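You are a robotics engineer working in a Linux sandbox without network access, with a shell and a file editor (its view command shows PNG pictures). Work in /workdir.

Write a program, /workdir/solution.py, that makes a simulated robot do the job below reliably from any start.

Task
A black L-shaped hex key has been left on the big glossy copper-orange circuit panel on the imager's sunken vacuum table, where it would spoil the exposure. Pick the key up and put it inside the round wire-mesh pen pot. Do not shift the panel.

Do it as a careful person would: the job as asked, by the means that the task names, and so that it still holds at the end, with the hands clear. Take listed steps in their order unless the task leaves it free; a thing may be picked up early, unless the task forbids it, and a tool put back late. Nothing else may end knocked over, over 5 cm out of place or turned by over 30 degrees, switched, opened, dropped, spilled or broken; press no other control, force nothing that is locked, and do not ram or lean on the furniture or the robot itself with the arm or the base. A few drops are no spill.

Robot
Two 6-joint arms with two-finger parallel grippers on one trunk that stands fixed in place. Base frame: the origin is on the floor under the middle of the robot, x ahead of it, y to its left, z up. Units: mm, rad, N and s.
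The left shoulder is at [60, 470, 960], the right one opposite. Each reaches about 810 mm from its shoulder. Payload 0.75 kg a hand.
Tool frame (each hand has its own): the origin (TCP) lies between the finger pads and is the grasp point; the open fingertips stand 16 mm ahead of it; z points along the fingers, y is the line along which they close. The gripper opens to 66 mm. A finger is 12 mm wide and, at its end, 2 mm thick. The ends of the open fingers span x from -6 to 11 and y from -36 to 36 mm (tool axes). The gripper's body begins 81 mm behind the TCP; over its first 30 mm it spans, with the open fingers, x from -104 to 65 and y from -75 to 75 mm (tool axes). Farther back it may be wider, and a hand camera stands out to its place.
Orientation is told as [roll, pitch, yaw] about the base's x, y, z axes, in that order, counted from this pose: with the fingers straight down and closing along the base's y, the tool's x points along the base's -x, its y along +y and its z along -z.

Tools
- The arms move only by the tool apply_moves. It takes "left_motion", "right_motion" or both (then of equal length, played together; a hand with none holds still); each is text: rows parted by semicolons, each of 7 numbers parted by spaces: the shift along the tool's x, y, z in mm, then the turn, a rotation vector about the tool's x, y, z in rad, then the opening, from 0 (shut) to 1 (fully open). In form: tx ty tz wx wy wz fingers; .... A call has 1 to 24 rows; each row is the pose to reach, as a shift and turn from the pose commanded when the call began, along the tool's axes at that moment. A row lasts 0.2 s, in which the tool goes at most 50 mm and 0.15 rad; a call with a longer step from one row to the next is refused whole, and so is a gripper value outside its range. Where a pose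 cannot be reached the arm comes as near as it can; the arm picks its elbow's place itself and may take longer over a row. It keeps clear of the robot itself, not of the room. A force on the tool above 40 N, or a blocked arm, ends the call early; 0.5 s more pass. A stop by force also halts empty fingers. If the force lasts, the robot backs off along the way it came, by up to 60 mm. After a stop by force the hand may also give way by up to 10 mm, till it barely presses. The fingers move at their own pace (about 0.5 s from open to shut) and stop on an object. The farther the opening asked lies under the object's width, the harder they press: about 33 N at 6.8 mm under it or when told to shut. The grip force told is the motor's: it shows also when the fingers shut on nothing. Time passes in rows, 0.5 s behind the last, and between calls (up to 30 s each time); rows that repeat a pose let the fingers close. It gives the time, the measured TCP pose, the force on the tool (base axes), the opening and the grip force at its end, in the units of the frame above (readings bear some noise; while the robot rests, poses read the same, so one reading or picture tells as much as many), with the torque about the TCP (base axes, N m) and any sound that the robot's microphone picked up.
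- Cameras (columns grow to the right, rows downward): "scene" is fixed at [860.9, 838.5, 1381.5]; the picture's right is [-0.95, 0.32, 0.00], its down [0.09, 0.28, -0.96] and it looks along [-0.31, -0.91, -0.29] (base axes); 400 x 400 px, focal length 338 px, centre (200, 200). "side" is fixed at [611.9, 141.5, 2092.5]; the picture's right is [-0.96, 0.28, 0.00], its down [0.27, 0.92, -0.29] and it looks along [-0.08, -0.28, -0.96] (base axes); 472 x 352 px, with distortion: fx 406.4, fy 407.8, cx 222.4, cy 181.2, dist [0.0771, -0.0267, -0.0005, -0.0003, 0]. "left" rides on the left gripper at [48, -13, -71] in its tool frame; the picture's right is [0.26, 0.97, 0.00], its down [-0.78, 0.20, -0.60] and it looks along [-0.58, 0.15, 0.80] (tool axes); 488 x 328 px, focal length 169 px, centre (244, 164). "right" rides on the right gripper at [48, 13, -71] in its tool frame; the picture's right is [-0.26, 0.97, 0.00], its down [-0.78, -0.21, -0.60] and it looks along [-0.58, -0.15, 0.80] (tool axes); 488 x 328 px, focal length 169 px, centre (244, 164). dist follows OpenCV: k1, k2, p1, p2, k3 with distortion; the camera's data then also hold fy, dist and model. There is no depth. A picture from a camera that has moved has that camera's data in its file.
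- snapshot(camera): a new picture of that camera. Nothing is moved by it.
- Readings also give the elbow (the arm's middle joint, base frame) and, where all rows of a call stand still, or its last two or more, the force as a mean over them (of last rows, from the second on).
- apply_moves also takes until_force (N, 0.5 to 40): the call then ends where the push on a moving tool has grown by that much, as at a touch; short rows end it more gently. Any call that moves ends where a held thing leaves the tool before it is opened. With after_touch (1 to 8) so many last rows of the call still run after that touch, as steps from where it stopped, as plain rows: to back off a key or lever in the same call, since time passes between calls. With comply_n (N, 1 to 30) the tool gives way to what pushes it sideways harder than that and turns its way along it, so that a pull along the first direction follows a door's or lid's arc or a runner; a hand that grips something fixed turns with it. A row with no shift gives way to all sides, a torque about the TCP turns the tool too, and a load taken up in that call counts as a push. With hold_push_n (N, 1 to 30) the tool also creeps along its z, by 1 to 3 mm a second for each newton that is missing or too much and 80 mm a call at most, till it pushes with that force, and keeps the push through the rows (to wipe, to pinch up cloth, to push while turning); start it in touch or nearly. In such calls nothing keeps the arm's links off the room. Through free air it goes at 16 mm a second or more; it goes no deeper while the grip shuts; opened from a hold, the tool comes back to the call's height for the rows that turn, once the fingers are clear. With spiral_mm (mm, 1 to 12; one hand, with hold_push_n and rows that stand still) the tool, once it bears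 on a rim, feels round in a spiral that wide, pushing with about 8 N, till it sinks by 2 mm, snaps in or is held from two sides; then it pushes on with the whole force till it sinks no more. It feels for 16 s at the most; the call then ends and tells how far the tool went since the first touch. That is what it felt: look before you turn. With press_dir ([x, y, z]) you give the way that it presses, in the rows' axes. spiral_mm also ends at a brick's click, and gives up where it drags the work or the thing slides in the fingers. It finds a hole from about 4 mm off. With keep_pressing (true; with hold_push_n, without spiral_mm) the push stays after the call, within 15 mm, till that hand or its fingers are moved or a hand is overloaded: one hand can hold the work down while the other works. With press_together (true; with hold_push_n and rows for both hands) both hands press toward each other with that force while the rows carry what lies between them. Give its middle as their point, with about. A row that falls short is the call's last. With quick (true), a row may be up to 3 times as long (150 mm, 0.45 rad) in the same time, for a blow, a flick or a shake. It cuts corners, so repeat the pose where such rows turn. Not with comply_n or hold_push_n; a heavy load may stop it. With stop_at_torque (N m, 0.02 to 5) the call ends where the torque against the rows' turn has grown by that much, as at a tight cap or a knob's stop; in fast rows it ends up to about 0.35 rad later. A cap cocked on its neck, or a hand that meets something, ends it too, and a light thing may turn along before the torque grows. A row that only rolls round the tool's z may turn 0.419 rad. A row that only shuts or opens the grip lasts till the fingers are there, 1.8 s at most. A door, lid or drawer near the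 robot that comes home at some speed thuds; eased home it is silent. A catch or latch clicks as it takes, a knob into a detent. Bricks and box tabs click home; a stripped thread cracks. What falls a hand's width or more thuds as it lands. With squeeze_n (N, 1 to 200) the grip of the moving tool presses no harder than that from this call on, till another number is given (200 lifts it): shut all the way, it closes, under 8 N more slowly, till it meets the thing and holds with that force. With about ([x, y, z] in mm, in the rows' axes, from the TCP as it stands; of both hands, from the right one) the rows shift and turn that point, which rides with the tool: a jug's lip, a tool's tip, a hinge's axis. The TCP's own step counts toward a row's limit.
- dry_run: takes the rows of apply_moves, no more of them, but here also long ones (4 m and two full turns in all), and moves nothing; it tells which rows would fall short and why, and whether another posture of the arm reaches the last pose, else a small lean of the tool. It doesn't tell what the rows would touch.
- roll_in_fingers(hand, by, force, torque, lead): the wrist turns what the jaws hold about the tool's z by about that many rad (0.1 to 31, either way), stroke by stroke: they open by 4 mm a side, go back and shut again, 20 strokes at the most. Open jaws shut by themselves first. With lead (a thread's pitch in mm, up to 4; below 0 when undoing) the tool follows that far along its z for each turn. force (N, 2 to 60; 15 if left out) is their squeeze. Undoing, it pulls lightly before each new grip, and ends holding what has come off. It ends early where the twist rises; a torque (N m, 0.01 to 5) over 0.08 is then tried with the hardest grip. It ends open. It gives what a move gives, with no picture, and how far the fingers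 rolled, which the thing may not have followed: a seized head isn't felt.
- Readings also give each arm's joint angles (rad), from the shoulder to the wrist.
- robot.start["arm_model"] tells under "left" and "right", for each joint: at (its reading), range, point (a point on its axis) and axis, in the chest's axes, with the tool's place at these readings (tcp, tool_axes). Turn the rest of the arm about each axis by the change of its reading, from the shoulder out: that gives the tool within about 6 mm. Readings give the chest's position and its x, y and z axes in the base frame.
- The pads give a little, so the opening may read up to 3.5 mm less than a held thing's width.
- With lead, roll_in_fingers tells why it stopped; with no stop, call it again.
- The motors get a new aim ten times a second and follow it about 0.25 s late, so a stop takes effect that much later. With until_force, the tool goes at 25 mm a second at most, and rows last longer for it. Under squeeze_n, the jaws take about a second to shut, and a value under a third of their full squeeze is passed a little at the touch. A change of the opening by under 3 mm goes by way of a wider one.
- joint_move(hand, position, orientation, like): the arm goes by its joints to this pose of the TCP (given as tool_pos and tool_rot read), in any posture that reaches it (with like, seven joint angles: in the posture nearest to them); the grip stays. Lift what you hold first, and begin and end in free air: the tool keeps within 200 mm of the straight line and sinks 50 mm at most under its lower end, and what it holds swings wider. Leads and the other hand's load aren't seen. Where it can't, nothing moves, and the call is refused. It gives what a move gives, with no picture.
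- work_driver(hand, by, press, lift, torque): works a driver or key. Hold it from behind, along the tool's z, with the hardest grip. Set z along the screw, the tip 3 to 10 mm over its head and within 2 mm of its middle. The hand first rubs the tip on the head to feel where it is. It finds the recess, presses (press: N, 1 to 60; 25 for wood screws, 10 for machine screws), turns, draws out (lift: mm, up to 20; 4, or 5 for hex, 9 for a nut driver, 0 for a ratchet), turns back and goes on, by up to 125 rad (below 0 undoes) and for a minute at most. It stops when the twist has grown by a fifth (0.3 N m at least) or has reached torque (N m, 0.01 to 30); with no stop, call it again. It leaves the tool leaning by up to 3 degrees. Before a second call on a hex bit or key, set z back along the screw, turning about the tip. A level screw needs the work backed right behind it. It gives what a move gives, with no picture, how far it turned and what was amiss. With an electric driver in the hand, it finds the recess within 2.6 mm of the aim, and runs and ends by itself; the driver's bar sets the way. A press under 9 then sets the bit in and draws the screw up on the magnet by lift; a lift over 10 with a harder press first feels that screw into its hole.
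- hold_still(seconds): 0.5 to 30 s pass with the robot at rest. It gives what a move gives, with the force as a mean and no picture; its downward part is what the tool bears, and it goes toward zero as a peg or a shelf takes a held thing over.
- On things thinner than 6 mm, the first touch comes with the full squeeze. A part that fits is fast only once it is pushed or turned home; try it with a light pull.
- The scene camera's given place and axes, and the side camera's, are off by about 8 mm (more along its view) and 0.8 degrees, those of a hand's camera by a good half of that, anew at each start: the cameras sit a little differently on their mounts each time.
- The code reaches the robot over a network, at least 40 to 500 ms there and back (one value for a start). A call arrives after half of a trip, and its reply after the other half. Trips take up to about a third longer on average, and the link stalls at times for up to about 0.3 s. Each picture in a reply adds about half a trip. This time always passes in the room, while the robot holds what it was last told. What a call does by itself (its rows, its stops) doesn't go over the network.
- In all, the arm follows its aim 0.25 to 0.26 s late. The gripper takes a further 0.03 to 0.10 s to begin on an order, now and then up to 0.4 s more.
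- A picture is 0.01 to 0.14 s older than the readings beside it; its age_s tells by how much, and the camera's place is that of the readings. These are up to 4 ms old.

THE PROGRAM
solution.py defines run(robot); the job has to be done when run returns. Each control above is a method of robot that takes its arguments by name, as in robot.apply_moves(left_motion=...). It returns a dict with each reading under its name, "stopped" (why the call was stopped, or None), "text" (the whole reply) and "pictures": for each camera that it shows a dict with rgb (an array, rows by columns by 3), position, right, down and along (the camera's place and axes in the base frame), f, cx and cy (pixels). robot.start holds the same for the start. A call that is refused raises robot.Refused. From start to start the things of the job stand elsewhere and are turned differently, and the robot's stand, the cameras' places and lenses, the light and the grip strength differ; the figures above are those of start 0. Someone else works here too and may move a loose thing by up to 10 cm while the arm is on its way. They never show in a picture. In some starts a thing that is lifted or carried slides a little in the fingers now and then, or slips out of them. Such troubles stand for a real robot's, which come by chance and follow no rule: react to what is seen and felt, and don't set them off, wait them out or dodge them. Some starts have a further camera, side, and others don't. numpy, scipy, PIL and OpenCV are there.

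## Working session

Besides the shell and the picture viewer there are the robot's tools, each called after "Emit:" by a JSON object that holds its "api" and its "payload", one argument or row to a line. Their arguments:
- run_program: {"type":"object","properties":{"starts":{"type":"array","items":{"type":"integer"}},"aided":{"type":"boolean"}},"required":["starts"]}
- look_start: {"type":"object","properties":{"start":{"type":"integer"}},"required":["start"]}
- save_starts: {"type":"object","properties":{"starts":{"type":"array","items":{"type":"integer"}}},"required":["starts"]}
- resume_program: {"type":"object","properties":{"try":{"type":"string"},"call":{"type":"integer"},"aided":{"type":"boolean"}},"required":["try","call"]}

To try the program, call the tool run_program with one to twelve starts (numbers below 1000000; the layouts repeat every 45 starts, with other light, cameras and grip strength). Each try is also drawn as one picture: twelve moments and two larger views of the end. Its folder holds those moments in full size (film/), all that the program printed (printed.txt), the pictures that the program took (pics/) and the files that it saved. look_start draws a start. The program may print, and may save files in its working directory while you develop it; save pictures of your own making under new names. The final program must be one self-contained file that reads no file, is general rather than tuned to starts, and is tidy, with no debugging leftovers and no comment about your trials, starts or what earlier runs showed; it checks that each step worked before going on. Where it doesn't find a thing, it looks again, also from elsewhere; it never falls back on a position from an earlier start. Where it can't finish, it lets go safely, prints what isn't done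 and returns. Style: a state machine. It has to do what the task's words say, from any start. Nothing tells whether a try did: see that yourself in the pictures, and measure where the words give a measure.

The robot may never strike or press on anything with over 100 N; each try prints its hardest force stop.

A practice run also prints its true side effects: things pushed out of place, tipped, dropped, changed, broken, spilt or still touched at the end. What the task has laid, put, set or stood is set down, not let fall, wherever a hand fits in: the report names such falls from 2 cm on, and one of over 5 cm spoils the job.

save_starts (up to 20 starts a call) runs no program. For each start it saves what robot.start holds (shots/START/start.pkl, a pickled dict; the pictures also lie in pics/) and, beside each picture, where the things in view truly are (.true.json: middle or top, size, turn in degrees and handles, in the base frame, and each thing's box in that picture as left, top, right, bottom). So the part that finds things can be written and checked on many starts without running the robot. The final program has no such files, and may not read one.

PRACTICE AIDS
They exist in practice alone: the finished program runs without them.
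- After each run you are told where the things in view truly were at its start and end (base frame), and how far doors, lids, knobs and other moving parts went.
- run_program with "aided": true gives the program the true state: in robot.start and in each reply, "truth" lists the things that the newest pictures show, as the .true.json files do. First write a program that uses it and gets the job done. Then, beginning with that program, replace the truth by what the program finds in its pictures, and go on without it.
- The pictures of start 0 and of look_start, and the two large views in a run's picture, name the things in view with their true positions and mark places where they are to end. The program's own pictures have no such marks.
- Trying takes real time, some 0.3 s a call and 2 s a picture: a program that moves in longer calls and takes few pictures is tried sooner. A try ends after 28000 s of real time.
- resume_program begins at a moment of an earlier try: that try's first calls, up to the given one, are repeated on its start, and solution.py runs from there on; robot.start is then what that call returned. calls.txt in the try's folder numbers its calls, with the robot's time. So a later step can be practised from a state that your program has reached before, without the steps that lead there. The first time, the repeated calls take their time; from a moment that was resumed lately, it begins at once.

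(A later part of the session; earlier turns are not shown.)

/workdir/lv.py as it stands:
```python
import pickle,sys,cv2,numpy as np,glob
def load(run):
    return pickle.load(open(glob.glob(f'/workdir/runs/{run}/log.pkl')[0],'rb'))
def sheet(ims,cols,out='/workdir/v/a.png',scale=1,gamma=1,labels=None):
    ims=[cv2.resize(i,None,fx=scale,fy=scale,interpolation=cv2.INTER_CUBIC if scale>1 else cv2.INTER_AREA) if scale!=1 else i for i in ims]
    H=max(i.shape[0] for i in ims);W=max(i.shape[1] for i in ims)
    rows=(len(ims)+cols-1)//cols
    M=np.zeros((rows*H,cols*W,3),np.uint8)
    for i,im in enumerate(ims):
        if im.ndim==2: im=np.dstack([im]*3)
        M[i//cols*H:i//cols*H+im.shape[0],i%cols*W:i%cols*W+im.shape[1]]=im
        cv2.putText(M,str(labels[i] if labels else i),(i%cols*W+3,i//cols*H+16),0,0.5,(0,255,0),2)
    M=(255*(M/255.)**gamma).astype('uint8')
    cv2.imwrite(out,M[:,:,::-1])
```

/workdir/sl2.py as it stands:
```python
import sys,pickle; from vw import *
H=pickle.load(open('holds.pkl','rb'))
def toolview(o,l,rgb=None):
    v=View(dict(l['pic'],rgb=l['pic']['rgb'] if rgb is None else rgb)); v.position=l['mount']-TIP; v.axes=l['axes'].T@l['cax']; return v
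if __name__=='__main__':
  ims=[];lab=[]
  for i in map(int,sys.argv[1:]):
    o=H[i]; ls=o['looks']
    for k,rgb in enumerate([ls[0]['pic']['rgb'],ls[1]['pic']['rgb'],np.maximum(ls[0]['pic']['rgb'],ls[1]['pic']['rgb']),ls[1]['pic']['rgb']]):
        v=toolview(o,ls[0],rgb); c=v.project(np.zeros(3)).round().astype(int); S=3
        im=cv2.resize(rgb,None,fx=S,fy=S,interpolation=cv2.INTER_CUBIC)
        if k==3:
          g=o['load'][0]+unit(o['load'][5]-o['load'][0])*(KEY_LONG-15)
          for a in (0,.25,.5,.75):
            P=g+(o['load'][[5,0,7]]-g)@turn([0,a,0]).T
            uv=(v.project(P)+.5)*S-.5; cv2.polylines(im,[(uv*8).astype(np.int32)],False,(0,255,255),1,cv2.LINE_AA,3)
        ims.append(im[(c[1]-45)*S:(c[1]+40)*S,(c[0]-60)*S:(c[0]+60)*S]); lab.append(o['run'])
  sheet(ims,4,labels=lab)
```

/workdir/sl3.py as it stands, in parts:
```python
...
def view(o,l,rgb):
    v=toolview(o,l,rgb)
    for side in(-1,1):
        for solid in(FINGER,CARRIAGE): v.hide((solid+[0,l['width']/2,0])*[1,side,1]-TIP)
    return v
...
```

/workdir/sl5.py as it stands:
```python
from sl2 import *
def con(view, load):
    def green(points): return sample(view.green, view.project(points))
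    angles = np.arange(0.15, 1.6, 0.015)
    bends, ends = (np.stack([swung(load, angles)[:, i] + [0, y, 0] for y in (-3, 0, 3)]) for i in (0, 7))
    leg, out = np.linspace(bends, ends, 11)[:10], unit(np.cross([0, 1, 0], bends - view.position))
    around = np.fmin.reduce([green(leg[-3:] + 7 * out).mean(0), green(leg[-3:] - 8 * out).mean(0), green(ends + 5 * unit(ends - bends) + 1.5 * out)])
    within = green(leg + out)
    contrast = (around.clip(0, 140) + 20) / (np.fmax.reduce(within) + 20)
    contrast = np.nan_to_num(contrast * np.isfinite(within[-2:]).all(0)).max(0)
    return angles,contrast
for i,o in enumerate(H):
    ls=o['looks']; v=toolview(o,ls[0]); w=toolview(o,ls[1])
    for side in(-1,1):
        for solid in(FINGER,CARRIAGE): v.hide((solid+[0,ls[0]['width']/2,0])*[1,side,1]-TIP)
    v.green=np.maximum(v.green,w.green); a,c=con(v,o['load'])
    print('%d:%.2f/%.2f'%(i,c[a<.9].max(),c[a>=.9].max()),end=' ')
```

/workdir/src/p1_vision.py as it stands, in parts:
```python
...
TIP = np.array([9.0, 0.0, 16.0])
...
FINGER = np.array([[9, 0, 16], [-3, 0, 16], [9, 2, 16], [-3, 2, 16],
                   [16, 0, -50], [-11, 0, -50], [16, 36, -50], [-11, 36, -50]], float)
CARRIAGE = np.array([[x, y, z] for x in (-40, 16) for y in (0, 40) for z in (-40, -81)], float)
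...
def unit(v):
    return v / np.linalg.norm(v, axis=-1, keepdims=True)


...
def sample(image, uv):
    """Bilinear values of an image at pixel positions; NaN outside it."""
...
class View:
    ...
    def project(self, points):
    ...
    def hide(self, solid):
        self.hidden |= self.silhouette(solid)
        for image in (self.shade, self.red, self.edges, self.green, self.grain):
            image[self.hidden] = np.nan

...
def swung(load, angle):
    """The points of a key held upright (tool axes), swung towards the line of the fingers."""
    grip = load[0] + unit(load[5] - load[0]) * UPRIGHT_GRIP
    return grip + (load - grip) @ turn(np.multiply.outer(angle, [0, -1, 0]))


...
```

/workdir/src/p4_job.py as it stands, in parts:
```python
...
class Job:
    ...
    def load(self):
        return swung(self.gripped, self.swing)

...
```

Emit:
{"api": "run_program", "payload": {
  "starts": [53,46,70,60,48,50,54,55,56,57],
  "aided": true
}}

```text
start 53: the program ran to its end; ended at 234 s after 159 calls; force stops 0; side effects: none; picture: runs/026_start53/film.png
truly, at the start (base frame, mm): large hex key middle [610.0, -80.0, 877.0], turned -90.0 degrees; pen pot middle [548.0, 138.0, 949.0], turned -92.0 degrees; circuit panel middle [754.0, -210.0, 873.0], turned -90.0 degrees
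truly, at the end (base frame, mm): large hex key middle [549.0, 117.0, 952.0], turned 113.0 degrees; pen pot middle [546.0, 138.0, 949.0], turned -92.0 degrees; circuit panel middle [754.0, -210.0, 873.0], turned -90.0 degrees; cordless mouse middle [398.0, -720.0, 920.0], turned -96.0 degrees; hard mouse mat middle [405.0, -747.0, 901.0], turned -89.0 degrees; vacuum switch middle [300.0, -670.0, 801.0], turned to 0.0 degrees (shut 0.0, open 90.0)
truly, parts that move: vacuum switch turns from 0 (shut) to 90 (open) degrees: 0 at the start, 0 to 0 on the way, 0 at the end; vacuum table slides from 0 (shut) to 760 (open) mm: 0 at the start, 0 to 0 on the way, -0 at the end
The hex key stands in the pen pot.

start 46: the program ran to its end; ended at 219 s after 141 calls; force stops 0; side effects: none; picture: runs/026_start46/film.png
truly, at the start (base frame, mm): large hex key middle [582.0, -130.0, 877.0], turned -90.0 degrees; pen pot middle [440.0, 212.0, 949.0], turned -36.0 degrees; circuit panel middle [726.0, -260.0, 873.0], turned -90.0 degrees
truly, at the end (base frame, mm): large hex key middle [447.0, 207.0, 946.0], turned -153.0 degrees; pen pot middle [440.0, 211.0, 949.0], turned -36.0 degrees; circuit panel middle [726.0, -260.0, 873.0], turned -90.0 degrees; cordless mouse middle [348.0, -770.0, 920.0], turned -96.0 degrees; hard mouse mat middle [356.0, -797.0, 901.0], turned -89.0 degrees
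truly, parts that move: vacuum table slides from 0 (shut) to 760 (open) mm: 0 at the start, 0 to 0 on the way, 0 at the end
The hex key stands in the pen pot.

start 70: the program ran to its end; ended at 172 s after 131 calls; force stops 0; side effects: none; picture: runs/026_start70/film.png
truly, at the start (base frame, mm): large hex key middle [602.0, -130.0, 878.0], turned -90.0 degrees; pen pot middle [444.0, 184.0, 949.0], turned -112.0 degrees; circuit panel middle [746.0, -260.0, 874.0], turned -90.0 degrees
truly, at the end (base frame, mm): large hex key middle [435.0, 179.0, 949.0], turned 49.0 degrees; pen pot middle [444.0, 184.0, 949.0], turned -111.0 degrees; circuit panel middle [746.0, -260.0, 874.0], turned -90.0 degrees; cordless mouse middle [448.0, -770.0, 920.0], turned -96.0 degrees
truly, parts that move: vacuum switch turns from 0 (shut) to 90 (open) degrees: 0 at the start, 0 to 0 on the way, 0 at the end; vacuum table slides from 0 (shut) to 760 (open) mm: 0 at the start, 0 to 0 on the way, -0 at the end
The hex key stands in the pen pot.

start 60: the program ran to its end; ended at 200 s after 145 calls; force stops 0; side effects: none; picture: runs/026_start60/film.png
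truly, at the start (base frame, mm): large hex key middle [603.0, -130.0, 878.0], turned -91.0 degrees; pen pot middle [552.0, 178.0, 949.0], turned -103.0 degrees; circuit panel middle [745.0, -260.0, 874.0], turned -90.0 degrees
truly, at the end (base frame, mm): large hex key middle [578.0, 172.0, 952.0], turned -108.0 degrees; pen pot middle [568.0, 177.0, 949.0], turned -107.0 degrees; circuit panel middle [745.0, -260.0, 874.0], turned -90.0 degrees; cordless mouse middle [448.0, -770.0, 920.0], turned -96.0 degrees
truly, parts that move: vacuum table slides from 0 (shut) to 760 (open) mm: 0 at the start, 0 to 0 on the way, 0 at the end
The hex key stands in the pen pot.

start 48: the program ran to its end; ended at 184 s after 129 calls; force stops 0; side effects: none; picture: runs/026_start48/film.png
truly, at the start (base frame, mm): large hex key middle [662.0, -130.0, 877.0], turned -90.0 degrees; pen pot middle [494.0, 104.0, 949.0], turned 87.0 degrees; circuit panel middle [806.0, -260.0, 873.0], turned -90.0 degrees; cordless mouse middle [448.0, -770.0, 920.0], turned -96.0 degrees; vacuum switch middle [350.0, -720.0, 801.0], turned to 0.0 degrees (shut 0.0, open 90.0); hard mouse mat middle [456.0, -797.0, 901.0], turned -89.0 degrees
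truly, at the end (base frame, mm): large hex key middle [488.0, 84.0, 952.0], turned 89.0 degrees; pen pot middle [491.0, 105.0, 949.0], turned 87.0 degrees; circuit panel middle [806.0, -260.0, 873.0], turned -90.0 degrees; cordless mouse middle [448.0, -770.0, 920.0], turned -96.0 degrees; hard mouse mat middle [456.0, -797.0, 901.0], turned -89.0 degrees
truly, parts that move: vacuum switch turns from 0 (shut) to 90 (open) degrees: 0 at the start, 0 to 0 on the way, 0 at the end; vacuum table slides from 0 (shut) to 760 (open) mm: 0 at the start, 0 to 0 on the way, -0 at the end
The hex key stands in the pen pot.

start 50: the program ran to its end; ended at 203 s after 128 calls; force stops 0; side effects: none; picture: runs/026_start50/film.png
truly, at the start (base frame, mm): large hex key middle [551.0, -130.0, 878.0], turned -90.0 degrees; pen pot middle [508.0, 82.0, 950.0], turned -97.0 degrees; circuit panel middle [695.0, -260.0, 874.0], turned -90.0 degrees
truly, at the end (base frame, mm): large hex key middle [509.0, 66.0, 952.0], turned 116.0 degrees; pen pot middle [507.0, 82.0, 950.0], turned -98.0 degrees; circuit panel middle [695.0, -260.0, 874.0], turned -90.0 degrees; cordless mouse middle [398.0, -770.0, 920.0], turned -96.0 degrees; hard mouse mat middle [405.0, -797.0, 901.0], turned -89.0 degrees; vacuum switch middle [300.0, -720.0, 801.0], turned to 0.0 degrees (shut 0.0, open 90.0)
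truly, parts that move: vacuum switch turns from 0 (shut) to 90 (open) degrees: 0 at the start, 0 to 0 on the way, 0 at the end; vacuum table slides from 0 (shut) to 760 (open) mm: 0 at the start, 0 to 0 on the way, 0 at the end
The hex key stands in the pen pot.

start 54: the program ran to its end; ended at 237 s after 170 calls; force stops 0; side effects: none; picture: runs/026_start54/film.png
truly, at the start (base frame, mm): large hex key middle [597.0, -179.0, 878.0], turned -90.0 degrees; pen pot middle [520.0, 214.0, 949.0], turned 30.0 degrees; circuit panel middle [741.0, -309.0, 874.0], turned -90.0 degrees
truly, at the end (base frame, mm): large hex key middle [534.0, 209.0, 952.0], turned -105.0 degrees; pen pot middle [520.0, 214.0, 949.0], turned 30.0 degrees; circuit panel middle [741.0, -309.0, 874.0], turned -90.0 degrees; cordless mouse middle [448.0, -770.0, 920.0], turned -96.0 degrees; hard mouse mat middle [456.0, -797.0, 901.0], turned -89.0 degrees; vacuum switch middle [350.0, -720.0, 801.0], turned to 0.0 degrees (shut 0.0, open 90.0)
truly, parts that move: vacuum switch turns from 0 (shut) to 90 (open) degrees: 0 at the start, 0 to 0 on the way, 0 at the end; vacuum table slides from 0 (shut) to 760 (open) mm: 0 at the start, 0 to 0 on the way, 0 at the end
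The hex key stands in the pen pot.

start 55: the program ran to its end; ended at 217 s after 148 calls; force stops 0; side effects: none; picture: runs/026_start55/film.png
truly, at the start (base frame, mm): large hex key middle [647.0, -180.0, 878.0], turned -90.0 degrees; pen pot middle [629.0, 181.0, 949.0], turned -68.0 degrees; circuit panel middle [791.0, -310.0, 874.0], turned -90.0 degrees; cordless mouse middle [498.0, -770.0, 920.0], turned -96.0 degrees; vacuum switch middle [400.0, -720.0, 801.0], turned to 0.0 degrees (shut 0.0, open 90.0)
truly, at the end (base frame, mm): large hex key middle [636.0, 156.0, 952.0], turned 123.0 degrees; pen pot middle [627.0, 181.0, 949.0], turned -68.0 degrees; circuit panel middle [791.0, -310.0, 874.0], turned -90.0 degrees; cordless mouse middle [498.0, -770.0, 920.0], turned -96.0 degrees
truly, parts that move: vacuum switch turns from 0 (shut) to 90 (open) degrees: 0 at the start, 0 to 0 on the way, 0 at the end; emergency stop slides from 0 (shut) to 8 (open) mm: 0 at the start, 0 to 0 on the way, 0 at the end; vacuum table slides from 0 (shut) to 760 (open) mm: 0 at the start, 0 to 0 on the way, 0 at the end
The hex key stands in the pen pot.

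start 56: the program ran to its end; ended at 196 s after 135 calls; force stops 0; side effects: none; picture: runs/026_start56/film.png
truly, at the start (base frame, mm): large hex key middle [497.0, -214.0, 878.0], turned -90.0 degrees; pen pot middle [340.0, 215.0, 949.0], turned -96.0 degrees; circuit panel middle [641.0, -344.0, 874.0], turned -90.0 degrees
truly, at the end (base frame, mm): large hex key middle [335.0, 227.0, 945.0], turned 29.0 degrees; pen pot middle [340.0, 225.0, 949.0], turned -95.0 degrees; circuit panel middle [641.0, -344.0, 874.0], turned -90.0 degrees; cordless mouse middle [348.0, -770.0, 920.0], turned -96.0 degrees; hard mouse mat middle [356.0, -797.0, 901.0], turned -89.0 degrees
truly, parts that move: vacuum switch turns from 0 (shut) to 90 (open) degrees: 0 at the start, 0 to 0 on the way, 0 at the end; vacuum table slides from 0 (shut) to 760 (open) mm: 0 at the start, 0 to 0 on the way, 0 at the end
The hex key stands in the pen pot.

start 57: the program ran to its end; ended at 229 s after 158 calls; force stops 0; side effects: none; picture: runs/026_start57/film.png
truly, at the start (base frame, mm): large hex key middle [597.0, -125.0, 878.0], turned -90.0 degrees; pen pot middle [475.0, 125.0, 950.0], turned 51.0 degrees; circuit panel middle [741.0, -255.0, 874.0], turned -90.0 degrees; cordless mouse middle [448.0, -720.0, 920.0], turned -96.0 degrees; hard mouse mat middle [456.0, -747.0, 901.0], turned -89.0 degrees; vacuum switch middle [350.0, -670.0, 801.0], turned to 0.0 degrees (shut 0.0, open 90.0)
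truly, at the end (base frame, mm): large hex key middle [467.0, 140.0, 948.0], turned -111.0 degrees; pen pot middle [475.0, 126.0, 950.0], turned 51.0 degrees; circuit panel middle [741.0, -255.0, 874.0], turned -90.0 degrees; cordless mouse middle [448.0, -720.0, 920.0], turned -96.0 degrees; hard mouse mat middle [456.0, -747.0, 901.0], turned -89.0 degrees; vacuum switch middle [350.0, -670.0, 801.0], turned to 0.0 degrees (shut 0.0, open 90.0)
truly, parts that move: vacuum switch turns from 0 (shut) to 90 (open) degrees: 0 at the start, 0 to 0 on the way, 0 at the end; vacuum table slides from 0 (shut) to 760 (open) mm: 0 at the start, 0 to 0 on the way, 0 at the end
The hex key stands in the pen pot.
```

```bash
cd /workdir && python3 summ2.py '026*'; cat > pc.py <<'E'
import sys,numpy as np; from lv import load
np.set_printoptions(precision=1,suppress=True,linewidth=200)
L=load(sys.argv[1]); t=0; on=False; last=None
for n,a,r in L:
    t=r.get('t',t)
    if n=='note' and a[0]=='say' and a[1].startswith('STATE sight_pot'): on=True
    if not on: continue
    T={x['name']:x for x in r.get('truth') or []}; k=T.get('large hex key'); p=T.get('pen pot')
    if n=='apply_moves':
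        h=[k for k in a if k.endswith('motion')][0][:-7]; rows=a[h+'_motion'].split(';')
        print('%.1f'%t,len(rows),'tcp',np.array(r[h+'_tool_pos']),'w',r[h+'_width'],'F',r[h+'_contact_force'],r['stopped'] or '',k and (k['centre'],k['tilt']),p and (p['centre'],p['tilt']))
    if n=='note' and a[0]=='say': print('   ',a[1][:110])
E
python3 pc.py 026_start60 | head -60
```

```text
026_start46 219s FIND_P@15 P0.84 FIND_K@27 |r S22 1 28 0 c1.0 .65 .56 .54 T[0.6,-0.6,-1.1] .46 L[1.5,0.3,-0.1] T[0.4,-1.,-1.,] .88 |l L77 -1 45 0 c1.0 .93 .86 .86 T[0.1,-1.,2.8] .64 P0.71 rim0.94 T[0.4,1.8,-7.7] P0.55 area563 {'pen': [0.0, -1.0, 0.0]}
026_start48 184s FIND_P@11 P0.54 P0.68 FIND_K@27 |r S22 1 46 0 c1.0 .75 .71 .71 T[4.6,1.9,2.5] .55 L[1.,-0.9,0.,] T[0.7,0.7,-4.4] .66 |l L77 -1 45 0 c0.68 .95 .86 .86 T[0.1,1.3,5.3] .65 P0.53 rim0.62 T[1.3,-2.1,7.5] P0.66 area343 {'pen': [-3.0, 1.0, 0.0]}
026_start50 203s FIND_P@16 P0.67 FIND_K@28 |r S22 1 19 0 c1.0 .40 .37 .47 T[2.,0.3,5.,] .37 L[-0.3,-0.2,-0.4] T[0.7,-1.4,-1.4] .85 |l L77 -1 45 0 c1.0 .93 .83 .84 T[0.4,-2.,2.4] .65 P0.53 rim0.78 T[1.,-1.8,-2.1] P0.51 area396 {'pen': [-1.0, 0.0, -1.0]}
026_start53 234s FIND_P@14 P0.63 FIND_K@26 |r S22 1 43 0 c0.99 .59 .40 .35 T[-2.2,-1.8,23.1] .41 .47 .61 T[0.4,0.1,3.,] .33 L[0.6,0.8,-0.2] T[-0.2,0.2,6.,] .85 |l L77 -1 45 0 c1.0 .90 |l L77 -1 45 0 c0.83 .89 .79 .73 T[-0.4,-1.,2.4] .57 P0.67 rim0.71 T[0.1,1.3,-2.3] P0.40 area364 {'pen': [-2.0, 0.0, 0.0]}
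026_start54 237s FIND_P@13 P0.83 FIND_K@24 |r S22 1 19 0 c1.0 .41 .40 .42 T[1.2,0.1,2.4] .54 L[0.6,0.5,-0.2] T[0.,-0.7,1.8] .86 |l L77 -1 45 0 c1.0 .94 .87 .85 T[-0.2,-0.3,3.5] .66 STOP(stopped in row 2 (left hand): the held thing left the tool; ) EXC pinch Slipped() RECOVE@144 FIND_K@145 |l L77 -1 45 0 c1.0 .94 .88 .87 T[-0.1,0.8,3.8] .67 P0.68 rim0.96 T[-1.2,0.7,6.,] P0.65 area196 {}
026_start55 217s FIND_P@10 P0.79 FIND_K@21 |r S22 1 37 0 c1.0 .56 .61 .65 T[1.9,0.5,4.8] .45 L[-0.,0.7,0.1] T[1.1,1.,-0.6] .62 |l L77 -1 45 0 c1.0 .92 .02 FIND_K@121 |l L77 -1 45 0 c0.61 .89 .83 .79 T[-0.9,-0.8,4.,] .62 P0.71 rim0.86 T[2.6,-3.6,3.3] P0.70 area335 {'pen': [-2.0, 0.0, 0.0]}
026_start56 196s FIND_P@15 P0.76 FIND_K@26 |r L32 1 19 0 c1.0 .62 .71 .72 T[-0.,1.5,1.1] .55 L[0.6,-0.4,0.2] T[-0.6,0.6,3.7] .91 |l L77 -1 45 0 c1.0 .94 .85 .85 T[0.,-1.9,2.9] .54 P0.68 rim0.89 T[-3.1,-2.5,-8.2] P0.72 area469 {'pen': [0.0, 10.0, 1.0]}
026_start57 229s FIND_P@12 P0.51 P0.59 FIND_K@27 |r S22 1 28 0 c1.0 .66 .51 .54 T[1.5,0.,3.,] .46 L[-0.5,-0.1,-0.,] T[1.2,1.4,1.6] .87 |l L77 -1 45 0 c0.9 .93 .81 .80 T[-0.4,-1.5,4.1] .49 STOP(stopped in row 11 (left hand): the held thing left the tool;) EXC carry_to_pot Slipped() RECOVE@143 FIND_K@145 |l L77 -1 45 0 c0.6 .92 .81 .81 T[0.4,-1.,3.6] .47 P0.50 rim0.71 T[-1.5,-3.2,-3.3] P0.31 area478 {'pen': [0.0, 1.0, 0.0]}
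026_start60 200s FIND_P@14 P0.75 FIND_K@25 |r S22 1 28 0 c1.0 .66 .41 .48 T[1.8,-0.4,-1.6] .34 L[0.2,0.1,0.,] T[0.9,-0.9,4.5] .88 |l L77 -1 45 0 c1.0 .94 .83 .82 T[0.3,-0.7,2.,] .64 P0.70 rim0.39 P0.59 SWING0.37 P0.70 SWING0.37 rim0.84 T[3.2,4.4,5.8] P0.74 area317 {'pen': [16.0, -1.0, -4.0]}
026_start70 172s FIND_P@12 P0.75 FIND_K@24 |r S22 1 31 0 c0.99 .74 .46 .47 T[0.2,-1.1,-0.6] .48 L[0.1,0.1,0.1] T[0.1,-0.3,1.8] .68 |l L77 -1 45 0 c1.0 .92 .87 .88 T[0.6,-0.8,3.9] .65 P0.57 rim0.72 T[-0.3,0.1,2.6] P0.66 area340 {'pen': [0.0, 0.0, 1.0]}
    STATE sight_pot
    insertion 0.1s ('leans', [40, 40], 'room', 11.5)
145.4 4 tcp [ 440.   180.  1135.8] w 4.8 F [-4.0, 5.8, -8.7]  ([466.0, 174.0, 1092.0], 101) ([552.0, 178.0, 949.0], 0)
146.2 1 tcp [ 440.1  179.8 1136.8] w 4.8 F [-4.3, 4.8, -9.7]  ([467.0, 174.0, 1093.0], 101) ([552.0, 178.0, 949.0], 0)
    search_pot 0.3s near [559. 176. 897.] s0.70|[509.  51. 897.] s-0.00
    STATE sight_load
149.0 9 tcp [ 549.6  180.  1146.4] w 4.8 F [-20.4, 18.9, -15.9]  ([577.0, 175.0, 1103.0], 100) ([552.0, 178.0, 949.0], 0)
    swing 0.0 TRUE [578.0, 175.0, 1103.0] yaw 41.0 tilt 100
    STATE stand_in_pot
150.8 5 tcp [ 547.6  180.2 1091.2] w 4.8 F [18.9, -17.5, 11.5]  ([574.0, 176.0, 1047.0], 100) ([552.0, 178.0, 949.0], 0)
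151.6 1 tcp [ 542.3  181.1 1089.4] w 4.8 F [19.3, -18.2, 9.1]  ([571.0, 176.0, 1046.0], 103) ([552.0, 178.0, 949.0], 0)
153.0 4 tcp [ 542.8  179.  1058.7] w 4.8 F [11.6, -11.2, 6.3]  ([571.0, 175.0, 1015.0], 104) ([555.0, 178.0, 949.0], 0)
153.8 1 tcp [ 543.6  180.6 1056.6] w 4.8 F [11.4, -13.4, 6.4]  ([572.0, 176.0, 1013.0], 104) ([555.0, 178.0, 949.0], 0)
155.4 5 tcp [ 557.8  178.4 1019.9] w 4.8 F [2.2, -3.5, 7.1]  ([585.0, 174.0, 976.0], 102) ([566.0, 175.0, 949.0], 0)
156.2 1 tcp [ 559.2  180.2 1019.3] w 4.8 F [2.6, -4.0, 6.3]  ([586.0, 176.0, 975.0], 102) ([567.0, 176.0, 949.0], 0)
    fit_pot [558. 175. 899.] s-0.16 rim 0.39 TRUE [586.0, 176.0, 975.0] yaw 37.0 tilt 102
    STATE sight_pot
    insertion 0.1s ('leans', [40, 40], 'room', 11.6)
158.6 7 tcp [ 559.6  181.7 1067.2] w 4.8 F [-16.4, 13.9, -9.0]  ([587.0, 177.0, 1023.0], 102) ([568.0, 177.0, 949.0], 0)
160.6 7 tcp [ 551.7  188.  1124.8] w 4.8 F [-20.3, 18.3, -13.3]  ([580.0, 183.0, 1081.0], 102) ([568.0, 178.0, 949.0], 0)
162.8 8 tcp [ 453.1  195.3 1115.2] w 4.8 F [10.9, -13.1, 5.2]  ([477.0, 186.0, 1071.0], 100) ([568.0, 178.0, 949.0], 0)
    search_pot 0.2s near [575. 175. 896.] s0.59|[502.  53. 899.] s0.07
    STATE sight_load
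165.8 10 tcp [ 567.3  181.6 1126.2] w 4.8 F [-20.3, 15.0, -13.6]  ([593.0, 171.0, 1083.0], 102) ([568.0, 178.0, 949.0], 0)
    swing 0.37 TRUE [593.0, 171.0, 1084.0] yaw 27.0 tilt 102
    STATE sight_pot
    insertion 0.2s ('leans', [44, 27], 'room', 12.0)
168.6 9 tcp [ 454.6  195.8 1113.9] w 4.8 F [13.1, -14.3, 6.2]  ([480.0, 187.0, 1071.0], 103) ([568.0, 178.0, 949.0], 0)
    search_pot 0.2s near [568. 176. 904.] s0.70|[501.  25. 900.] s0.22
    STATE sight_load
171.0 7 tcp [ 526.   185.4 1123.7] w 4.8 F [-15.2, 13.7, -10.8]  ([554.0, 175.0, 1082.0], 105) ([568.0, 178.0, 949.0], 0)
    swing 0.37 TRUE [554.0, 175.0, 1082.0] yaw 20.0 tilt 105
    STATE stand_in_pot
172.2 2 tcp [ 527.3  184.8 1101.5] w 4.8 F [3.2, -3.8, 3.4]  ([555.0, 175.0, 1060.0], 105) ([568.0, 178.0, 949.0], 0)
173.7 4 tcp [ 527.7  184.7 1069.7] w 4.8 F [3.1, -3.4, 7.0]  ([555.0, 175.0, 1028.0], 105) ([568.0, 178.0, 949.0], 0)
175.2 5 tcp [ 560.9  181.7 1026.2] w 4.8 F [-20.6, 15.6, -7.8]  ([576.0, 172.0, 979.0], 88) ([568.0, 178.0, 949.0], 0)
    fit_pot [571. 175. 896.] s0.39 rim 0.84 TRUE [576.0, 172.0, 979.0] yaw 106.0 tilt 88
177.1 5 tcp [ 564.1  180.  1005.6] w 4.8 F [3.7, -3.7, 6.7]  ([579.0, 170.0, 958.0], 88) ([568.0, 178.0, 949.0], 0)
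177.9 1 tcp [ 563.9  180.3 1002.3] w 4.8 F [4.1, -4.0, 6.5]  ([579.0, 170.0, 955.0], 88) ([568.0, 178.0, 949.0], 0)
178.7 1 tcp [ 564.2  180.2 1001.2] w 4.8 F [-0.5, -0.8, 4.2]  ([580.0, 170.0, 954.0], 88) ([568.0, 178.0, 949.0], 0)
179.5 1 tcp [ 566.6  182.1 1000.1] w 4.8 F [9.8, -7.6, 11.7]  ([581.0, 171.0, 953.0], 87) ([568.0, 177.0, 949.0], 0)
180.3 1 tcp [568.9 185.1 998.9] w 4.8 F [14.6, -9.6, 14.3]  ([582.0, 173.0, 953.0], 85) ([568.0, 177.0, 949.0], 0)
181.1 1 tcp [569.4 185.7 997.9] w 4.8 F [16.4, -11.3, 14.3]  ([583.0, 173.0, 952.0], 85) ([568.0, 177.0, 949.0], 0)
181.9 1 tcp [569.2 186.2 997.4] w 4.8 F [15.8, -11.3, 15.3]  ([583.0, 173.0, 952.0], 85) ([568.0, 177.0, 949.0], 0)
182.7 1 tcp [570.1 185.9 997.2] w 4.8 F [15.7, -11.0, 18.0]  ([583.0, 173.0, 952.0], 85) ([568.0, 177.0, 949.0], 0)
183.7 2 tcp [567.  184.8 998. ] w 4.8 F [-17.4, 15.3, -5.1]  ([581.0, 172.0, 952.0], 87) ([568.0, 177.0, 949.0], 0)
    touched [3.2 4.4 5.8] F [-17.4, 15.3, -5.1]
185.2 3 tcp [566.3 183.3 996.4] w 11.7 F [-7.8, 7.0, -0.5]  ([578.0, 172.0, 952.0], 90) ([568.0, 177.0, 949.0], 0)
186.8 5 tcp [ 565.7  182.5 1030.5] w 11.7 F [-21.3, 16.5, -9.0]  ([578.0, 172.0, 952.0], 90) ([568.0, 177.0, 949.0], 0)
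188.3 5 tcp [ 561.1  184.9 1066.1] w 11.7 F [-22.3, 18.6, -11.5]  ([578.0, 172.0, 952.0], 90) ([568.0, 177.0, 949.0], 0)
    STATE check
189.4 2 tcp [ 550.3  189.9 1075.5] w 11.7 F [18.0, -13.8, 5.1]  ([578.0, 172.0, 952.0], 90) ([568.0, 177.0, 949.0], 0)
191.0 5 tcp [ 531.7  183.7 1077.6] w 66.0 F [16.3, -14.7, 5.8]  ([578.0, 172.0, 952.0], 90) ([568.0, 177.0, 949.0], 0)
    search_pot 0.2s near [570. 175. 901.] s0.74
    key_in_pot 317 TRUE [578.0, 172.0, 952.0] yaw -108.0 tilt 90
196.7 24 tcp [ 385.8  363.9 1147.1] w 66.0 F [12.2, -7.2, 6.6]  ([578.0, 172.0, 952.0], 90) ([568.0, 177.0, 949.0], 0)
199.7 12 tcp [ 315.5  468.8 1173.2] w 66.0 F [11.7, -2.0, 8.4]  ([578.0, 172.0, 952.0], 90) ([568.0, 177.0, 949.0], 0)
```

```bash
cd /workdir && timeout 500 python3 sl.py | cat -n | tail -11; python3 sl5.py | tr ' ' '\n' | tail -12 | tr '\n' ' '; python3 - <<'E'
import pickle
H=pickle.load(open('holds.pkl','rb'))
i=[k for k,o in enumerate(H) if o['run']=='026_start60'][0]
o=dict(H[i]); o['looks']=o['looks'][3:]; H.append(o); pickle.dump(H,open('holds.pkl','wb')); print(i,len(H)-1)
import os; os.system('python3 sl2.py %d %d'%(i,len(H)-1))
E
```

```text
    52	025_start71 82/82 80/81 80/80
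    53	026_start46 76/78 76/77 76/77
    54	026_start48 81/83 81/84 82/84
    55	026_start50 85/87 82/84 82/84
    56	026_start53 84/86 85/87 85/88
    57	026_start54 83/80 85/81 86/81
    58	026_start55 89/91 94/96 85/87
    59	026_start56 71/78 73/77 71/78
    60	026_start57 84/82 86/84 86/84
    61	026_start60 101/86 100/86 102/85 100/84 102/85 103/87 105/89 88/73
    62	026_start70 71/74 70/74 70/74
50:0.60/0.58 51:0.69/0.64 52:0.78/0.70 53:0.78/0.79 54:1.06/1.10 55:0.71/1.46 56:0.61/0.61 57:0.85/0.92 58:0.82/0.74 59:0.78/0.71 60:0.90/0.70 61:0.67/0.58 60 62
```

View /workdir/v/a.png

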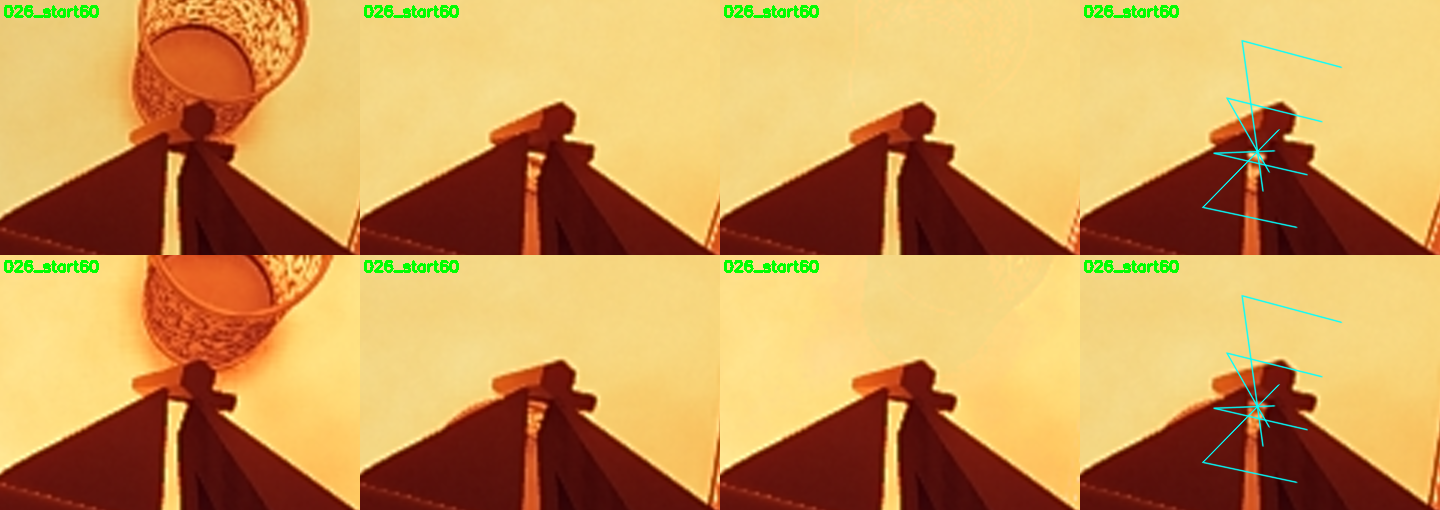

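```bash
cd /workdir && cat > sl6.py <<'E'
from sl2 import *
np.set_printoptions(precision=0,suppress=True,linewidth=200)
def prep(o):
    ls=o['looks']; v=toolview(o,ls[0]); w=toolview(o,ls[1])
    for side in(-1,1):
        for solid in(FINGER,CARRIAGE): v.hide((solid+[0,ls[0]['width']/2,0])*[1,side,1]-TIP)
    v.green=np.maximum(v.green,w.green); return v
def con(view, load, mode, show=False):
    def green(points): return sample(view.green, view.project(points))
    angles = np.arange(0.15, 0.9, 0.015)
    bends, ends = (np.stack([swung(load, angles)[:, i] + [0, y, 0] for y in (-6,-3, 0, 3,6)[mode[2]:5-mode[2]]]) for i in (0, 7))
    leg, out = np.linspace(bends, ends, 11)[:10], unit(np.cross([0, 1, 0], bends - view.position))
    k=mode[0]
    A=[green(leg[-k:] + 7 * out).mean(0), green(leg[-k:] - 8 * out).mean(0), green(ends + 5 * unit(ends - bends) + 1.5 * out)]
    around = np.fmin.reduce(A if mode[1] else [A[0],A[2]])
    within = green(leg + out)
    if show:
        for j in range(8,18): print('%.2f'%angles[j],[a[:,j] for a in A],within[:,1,j])
    contrast = (around.clip(0, 140) + 20) / (np.fmax.reduce(within) + 20)
    contrast = np.nan_to_num(contrast * np.isfinite(within[-2:]).all(0)).max(0)
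    return angles,contrast
if __name__=='__main__':
    con(prep(H[60]),H[60]['load'],(3,1,1),True)
    V=[prep(o) for o in H]
    for mode in [(k,b,y) for k in(3,2,1) for b in(1,0) for y in(1,0)]:
        R=[con(v,o['load'],mode) for v,o in zip(V,H)]; m=np.array([c.max() for a,c in R]); T=[35,60,62]
        print(mode,['%.2f@%.2f'%(m[i],R[i][0][R[i][1].argmax()]) for i in T],' '.join('%.2f'%x for x in np.sort(np.delete(m,T))[::-1][:5]))
E
python3 sl6.py
```

```text
0.27 [array([nan, nan, nan], dtype=float32), array([nan, nan, nan], dtype=float32), array([nan, nan, nan], dtype=float32)] [nan nan nan nan nan nan nan nan nan nan]
0.28 [array([nan, nan, nan], dtype=float32), array([nan, nan, nan], dtype=float32), array([nan, nan, nan], dtype=float32)] [nan nan nan nan nan nan nan nan nan nan]
0.30 [array([nan, nan, nan], dtype=float32), array([nan, nan, nan], dtype=float32), array([ nan,  nan, 212.], dtype=float32)] [nan nan nan nan nan nan nan nan nan nan]
0.31 [array([ nan,  nan, 203.], dtype=float32), array([nan, nan, nan], dtype=float32), array([ nan, 215., 213.], dtype=float32)] [nan nan nan nan nan nan nan nan nan nan]
0.33 [array([120., 175., 213.], dtype=float32), array([nan, nan, nan], dtype=float32), array([ nan, 216., 213.], dtype=float32)] [nan nan nan nan nan nan nan nan nan nan]
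0.34 [array([109., 165., 211.], dtype=float32), array([nan, nan, nan], dtype=float32), array([205., 216., 214.], dtype=float32)] [nan nan nan nan nan nan nan nan nan nan]
0.36 [array([105., 161., 210.], dtype=float32), array([nan, nan, nan], dtype=float32), array([208., 217., 214.], dtype=float32)] [170.  nan  nan  nan  nan  nan  nan  nan  nan  nan]
0.37 [array([105., 160., 210.], dtype=float32), array([nan, nan, nan], dtype=float32), array([215., 217., 214.], dtype=float32)] [199.  nan  nan  nan  48.  nan  nan  nan  nan 133.]
0.39 [array([109., 163., 211.], dtype=float32), array([nan, nan, nan], dtype=float32), array([217., 216., 215.], dtype=float32)] [213.  nan  nan  nan  44.  nan  nan  nan 197. 192.]
0.40 [array([117., 171., 212.], dtype=float32), array([nan, nan, nan], dtype=float32), array([217., 216., 215.], dtype=float32)] [216. 193. 104.  nan  40.  21.  23. 109. 212. 213.]
(3, 1, 1) ['2.00@0.55', '0.90@0.37', '1.76@0.37'] 1.22 1.15 1.14 1.11 1.08
(3, 1, 0) ['2.00@0.55', '0.90@0.37', '1.76@0.37'] 1.38 1.23 1.20 1.17 1.15
(3, 0, 1) ['2.00@0.55', '0.90@0.37', '1.76@0.37'] 1.22 1.20 1.15 1.14 1.08
(3, 0, 0) ['2.00@0.55', '0.90@0.37', '1.76@0.37'] 1.38 1.23 1.20 1.17 1.15
(2, 1, 1) ['2.00@0.55', '0.90@0.37', '1.76@0.37'] 1.22 1.21 1.20 1.15 1.14
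(2, 1, 0) ['2.00@0.55', '0.90@0.37', '1.76@0.37'] 1.38 1.23 1.21 1.20 1.19
(2, 0, 1) ['2.00@0.55', '0.90@0.37', '1.76@0.37'] 1.22 1.21 1.20 1.15 1.14
(2, 0, 0) ['2.00@0.55', '0.90@0.37', '1.76@0.37'] 1.38 1.23 1.21 1.20 1.19
(1, 1, 1) ['2.00@0.55', '0.90@0.37', '1.76@0.37'] 1.25 1.22 1.21 1.20 1.15
(1, 1, 0) ['2.00@0.55', '0.90@0.37', '1.76@0.37'] 1.38 1.25 1.23 1.21 1.20
(1, 0, 1) ['2.00@0.55', '0.90@0.37', '1.76@0.37'] 1.25 1.22 1.21 1.20 1.15
(1, 0, 0) ['2.00@0.55', '0.90@0.37', '1.76@0.37'] 1.38 1.25 1.23 1.21 1.20
```

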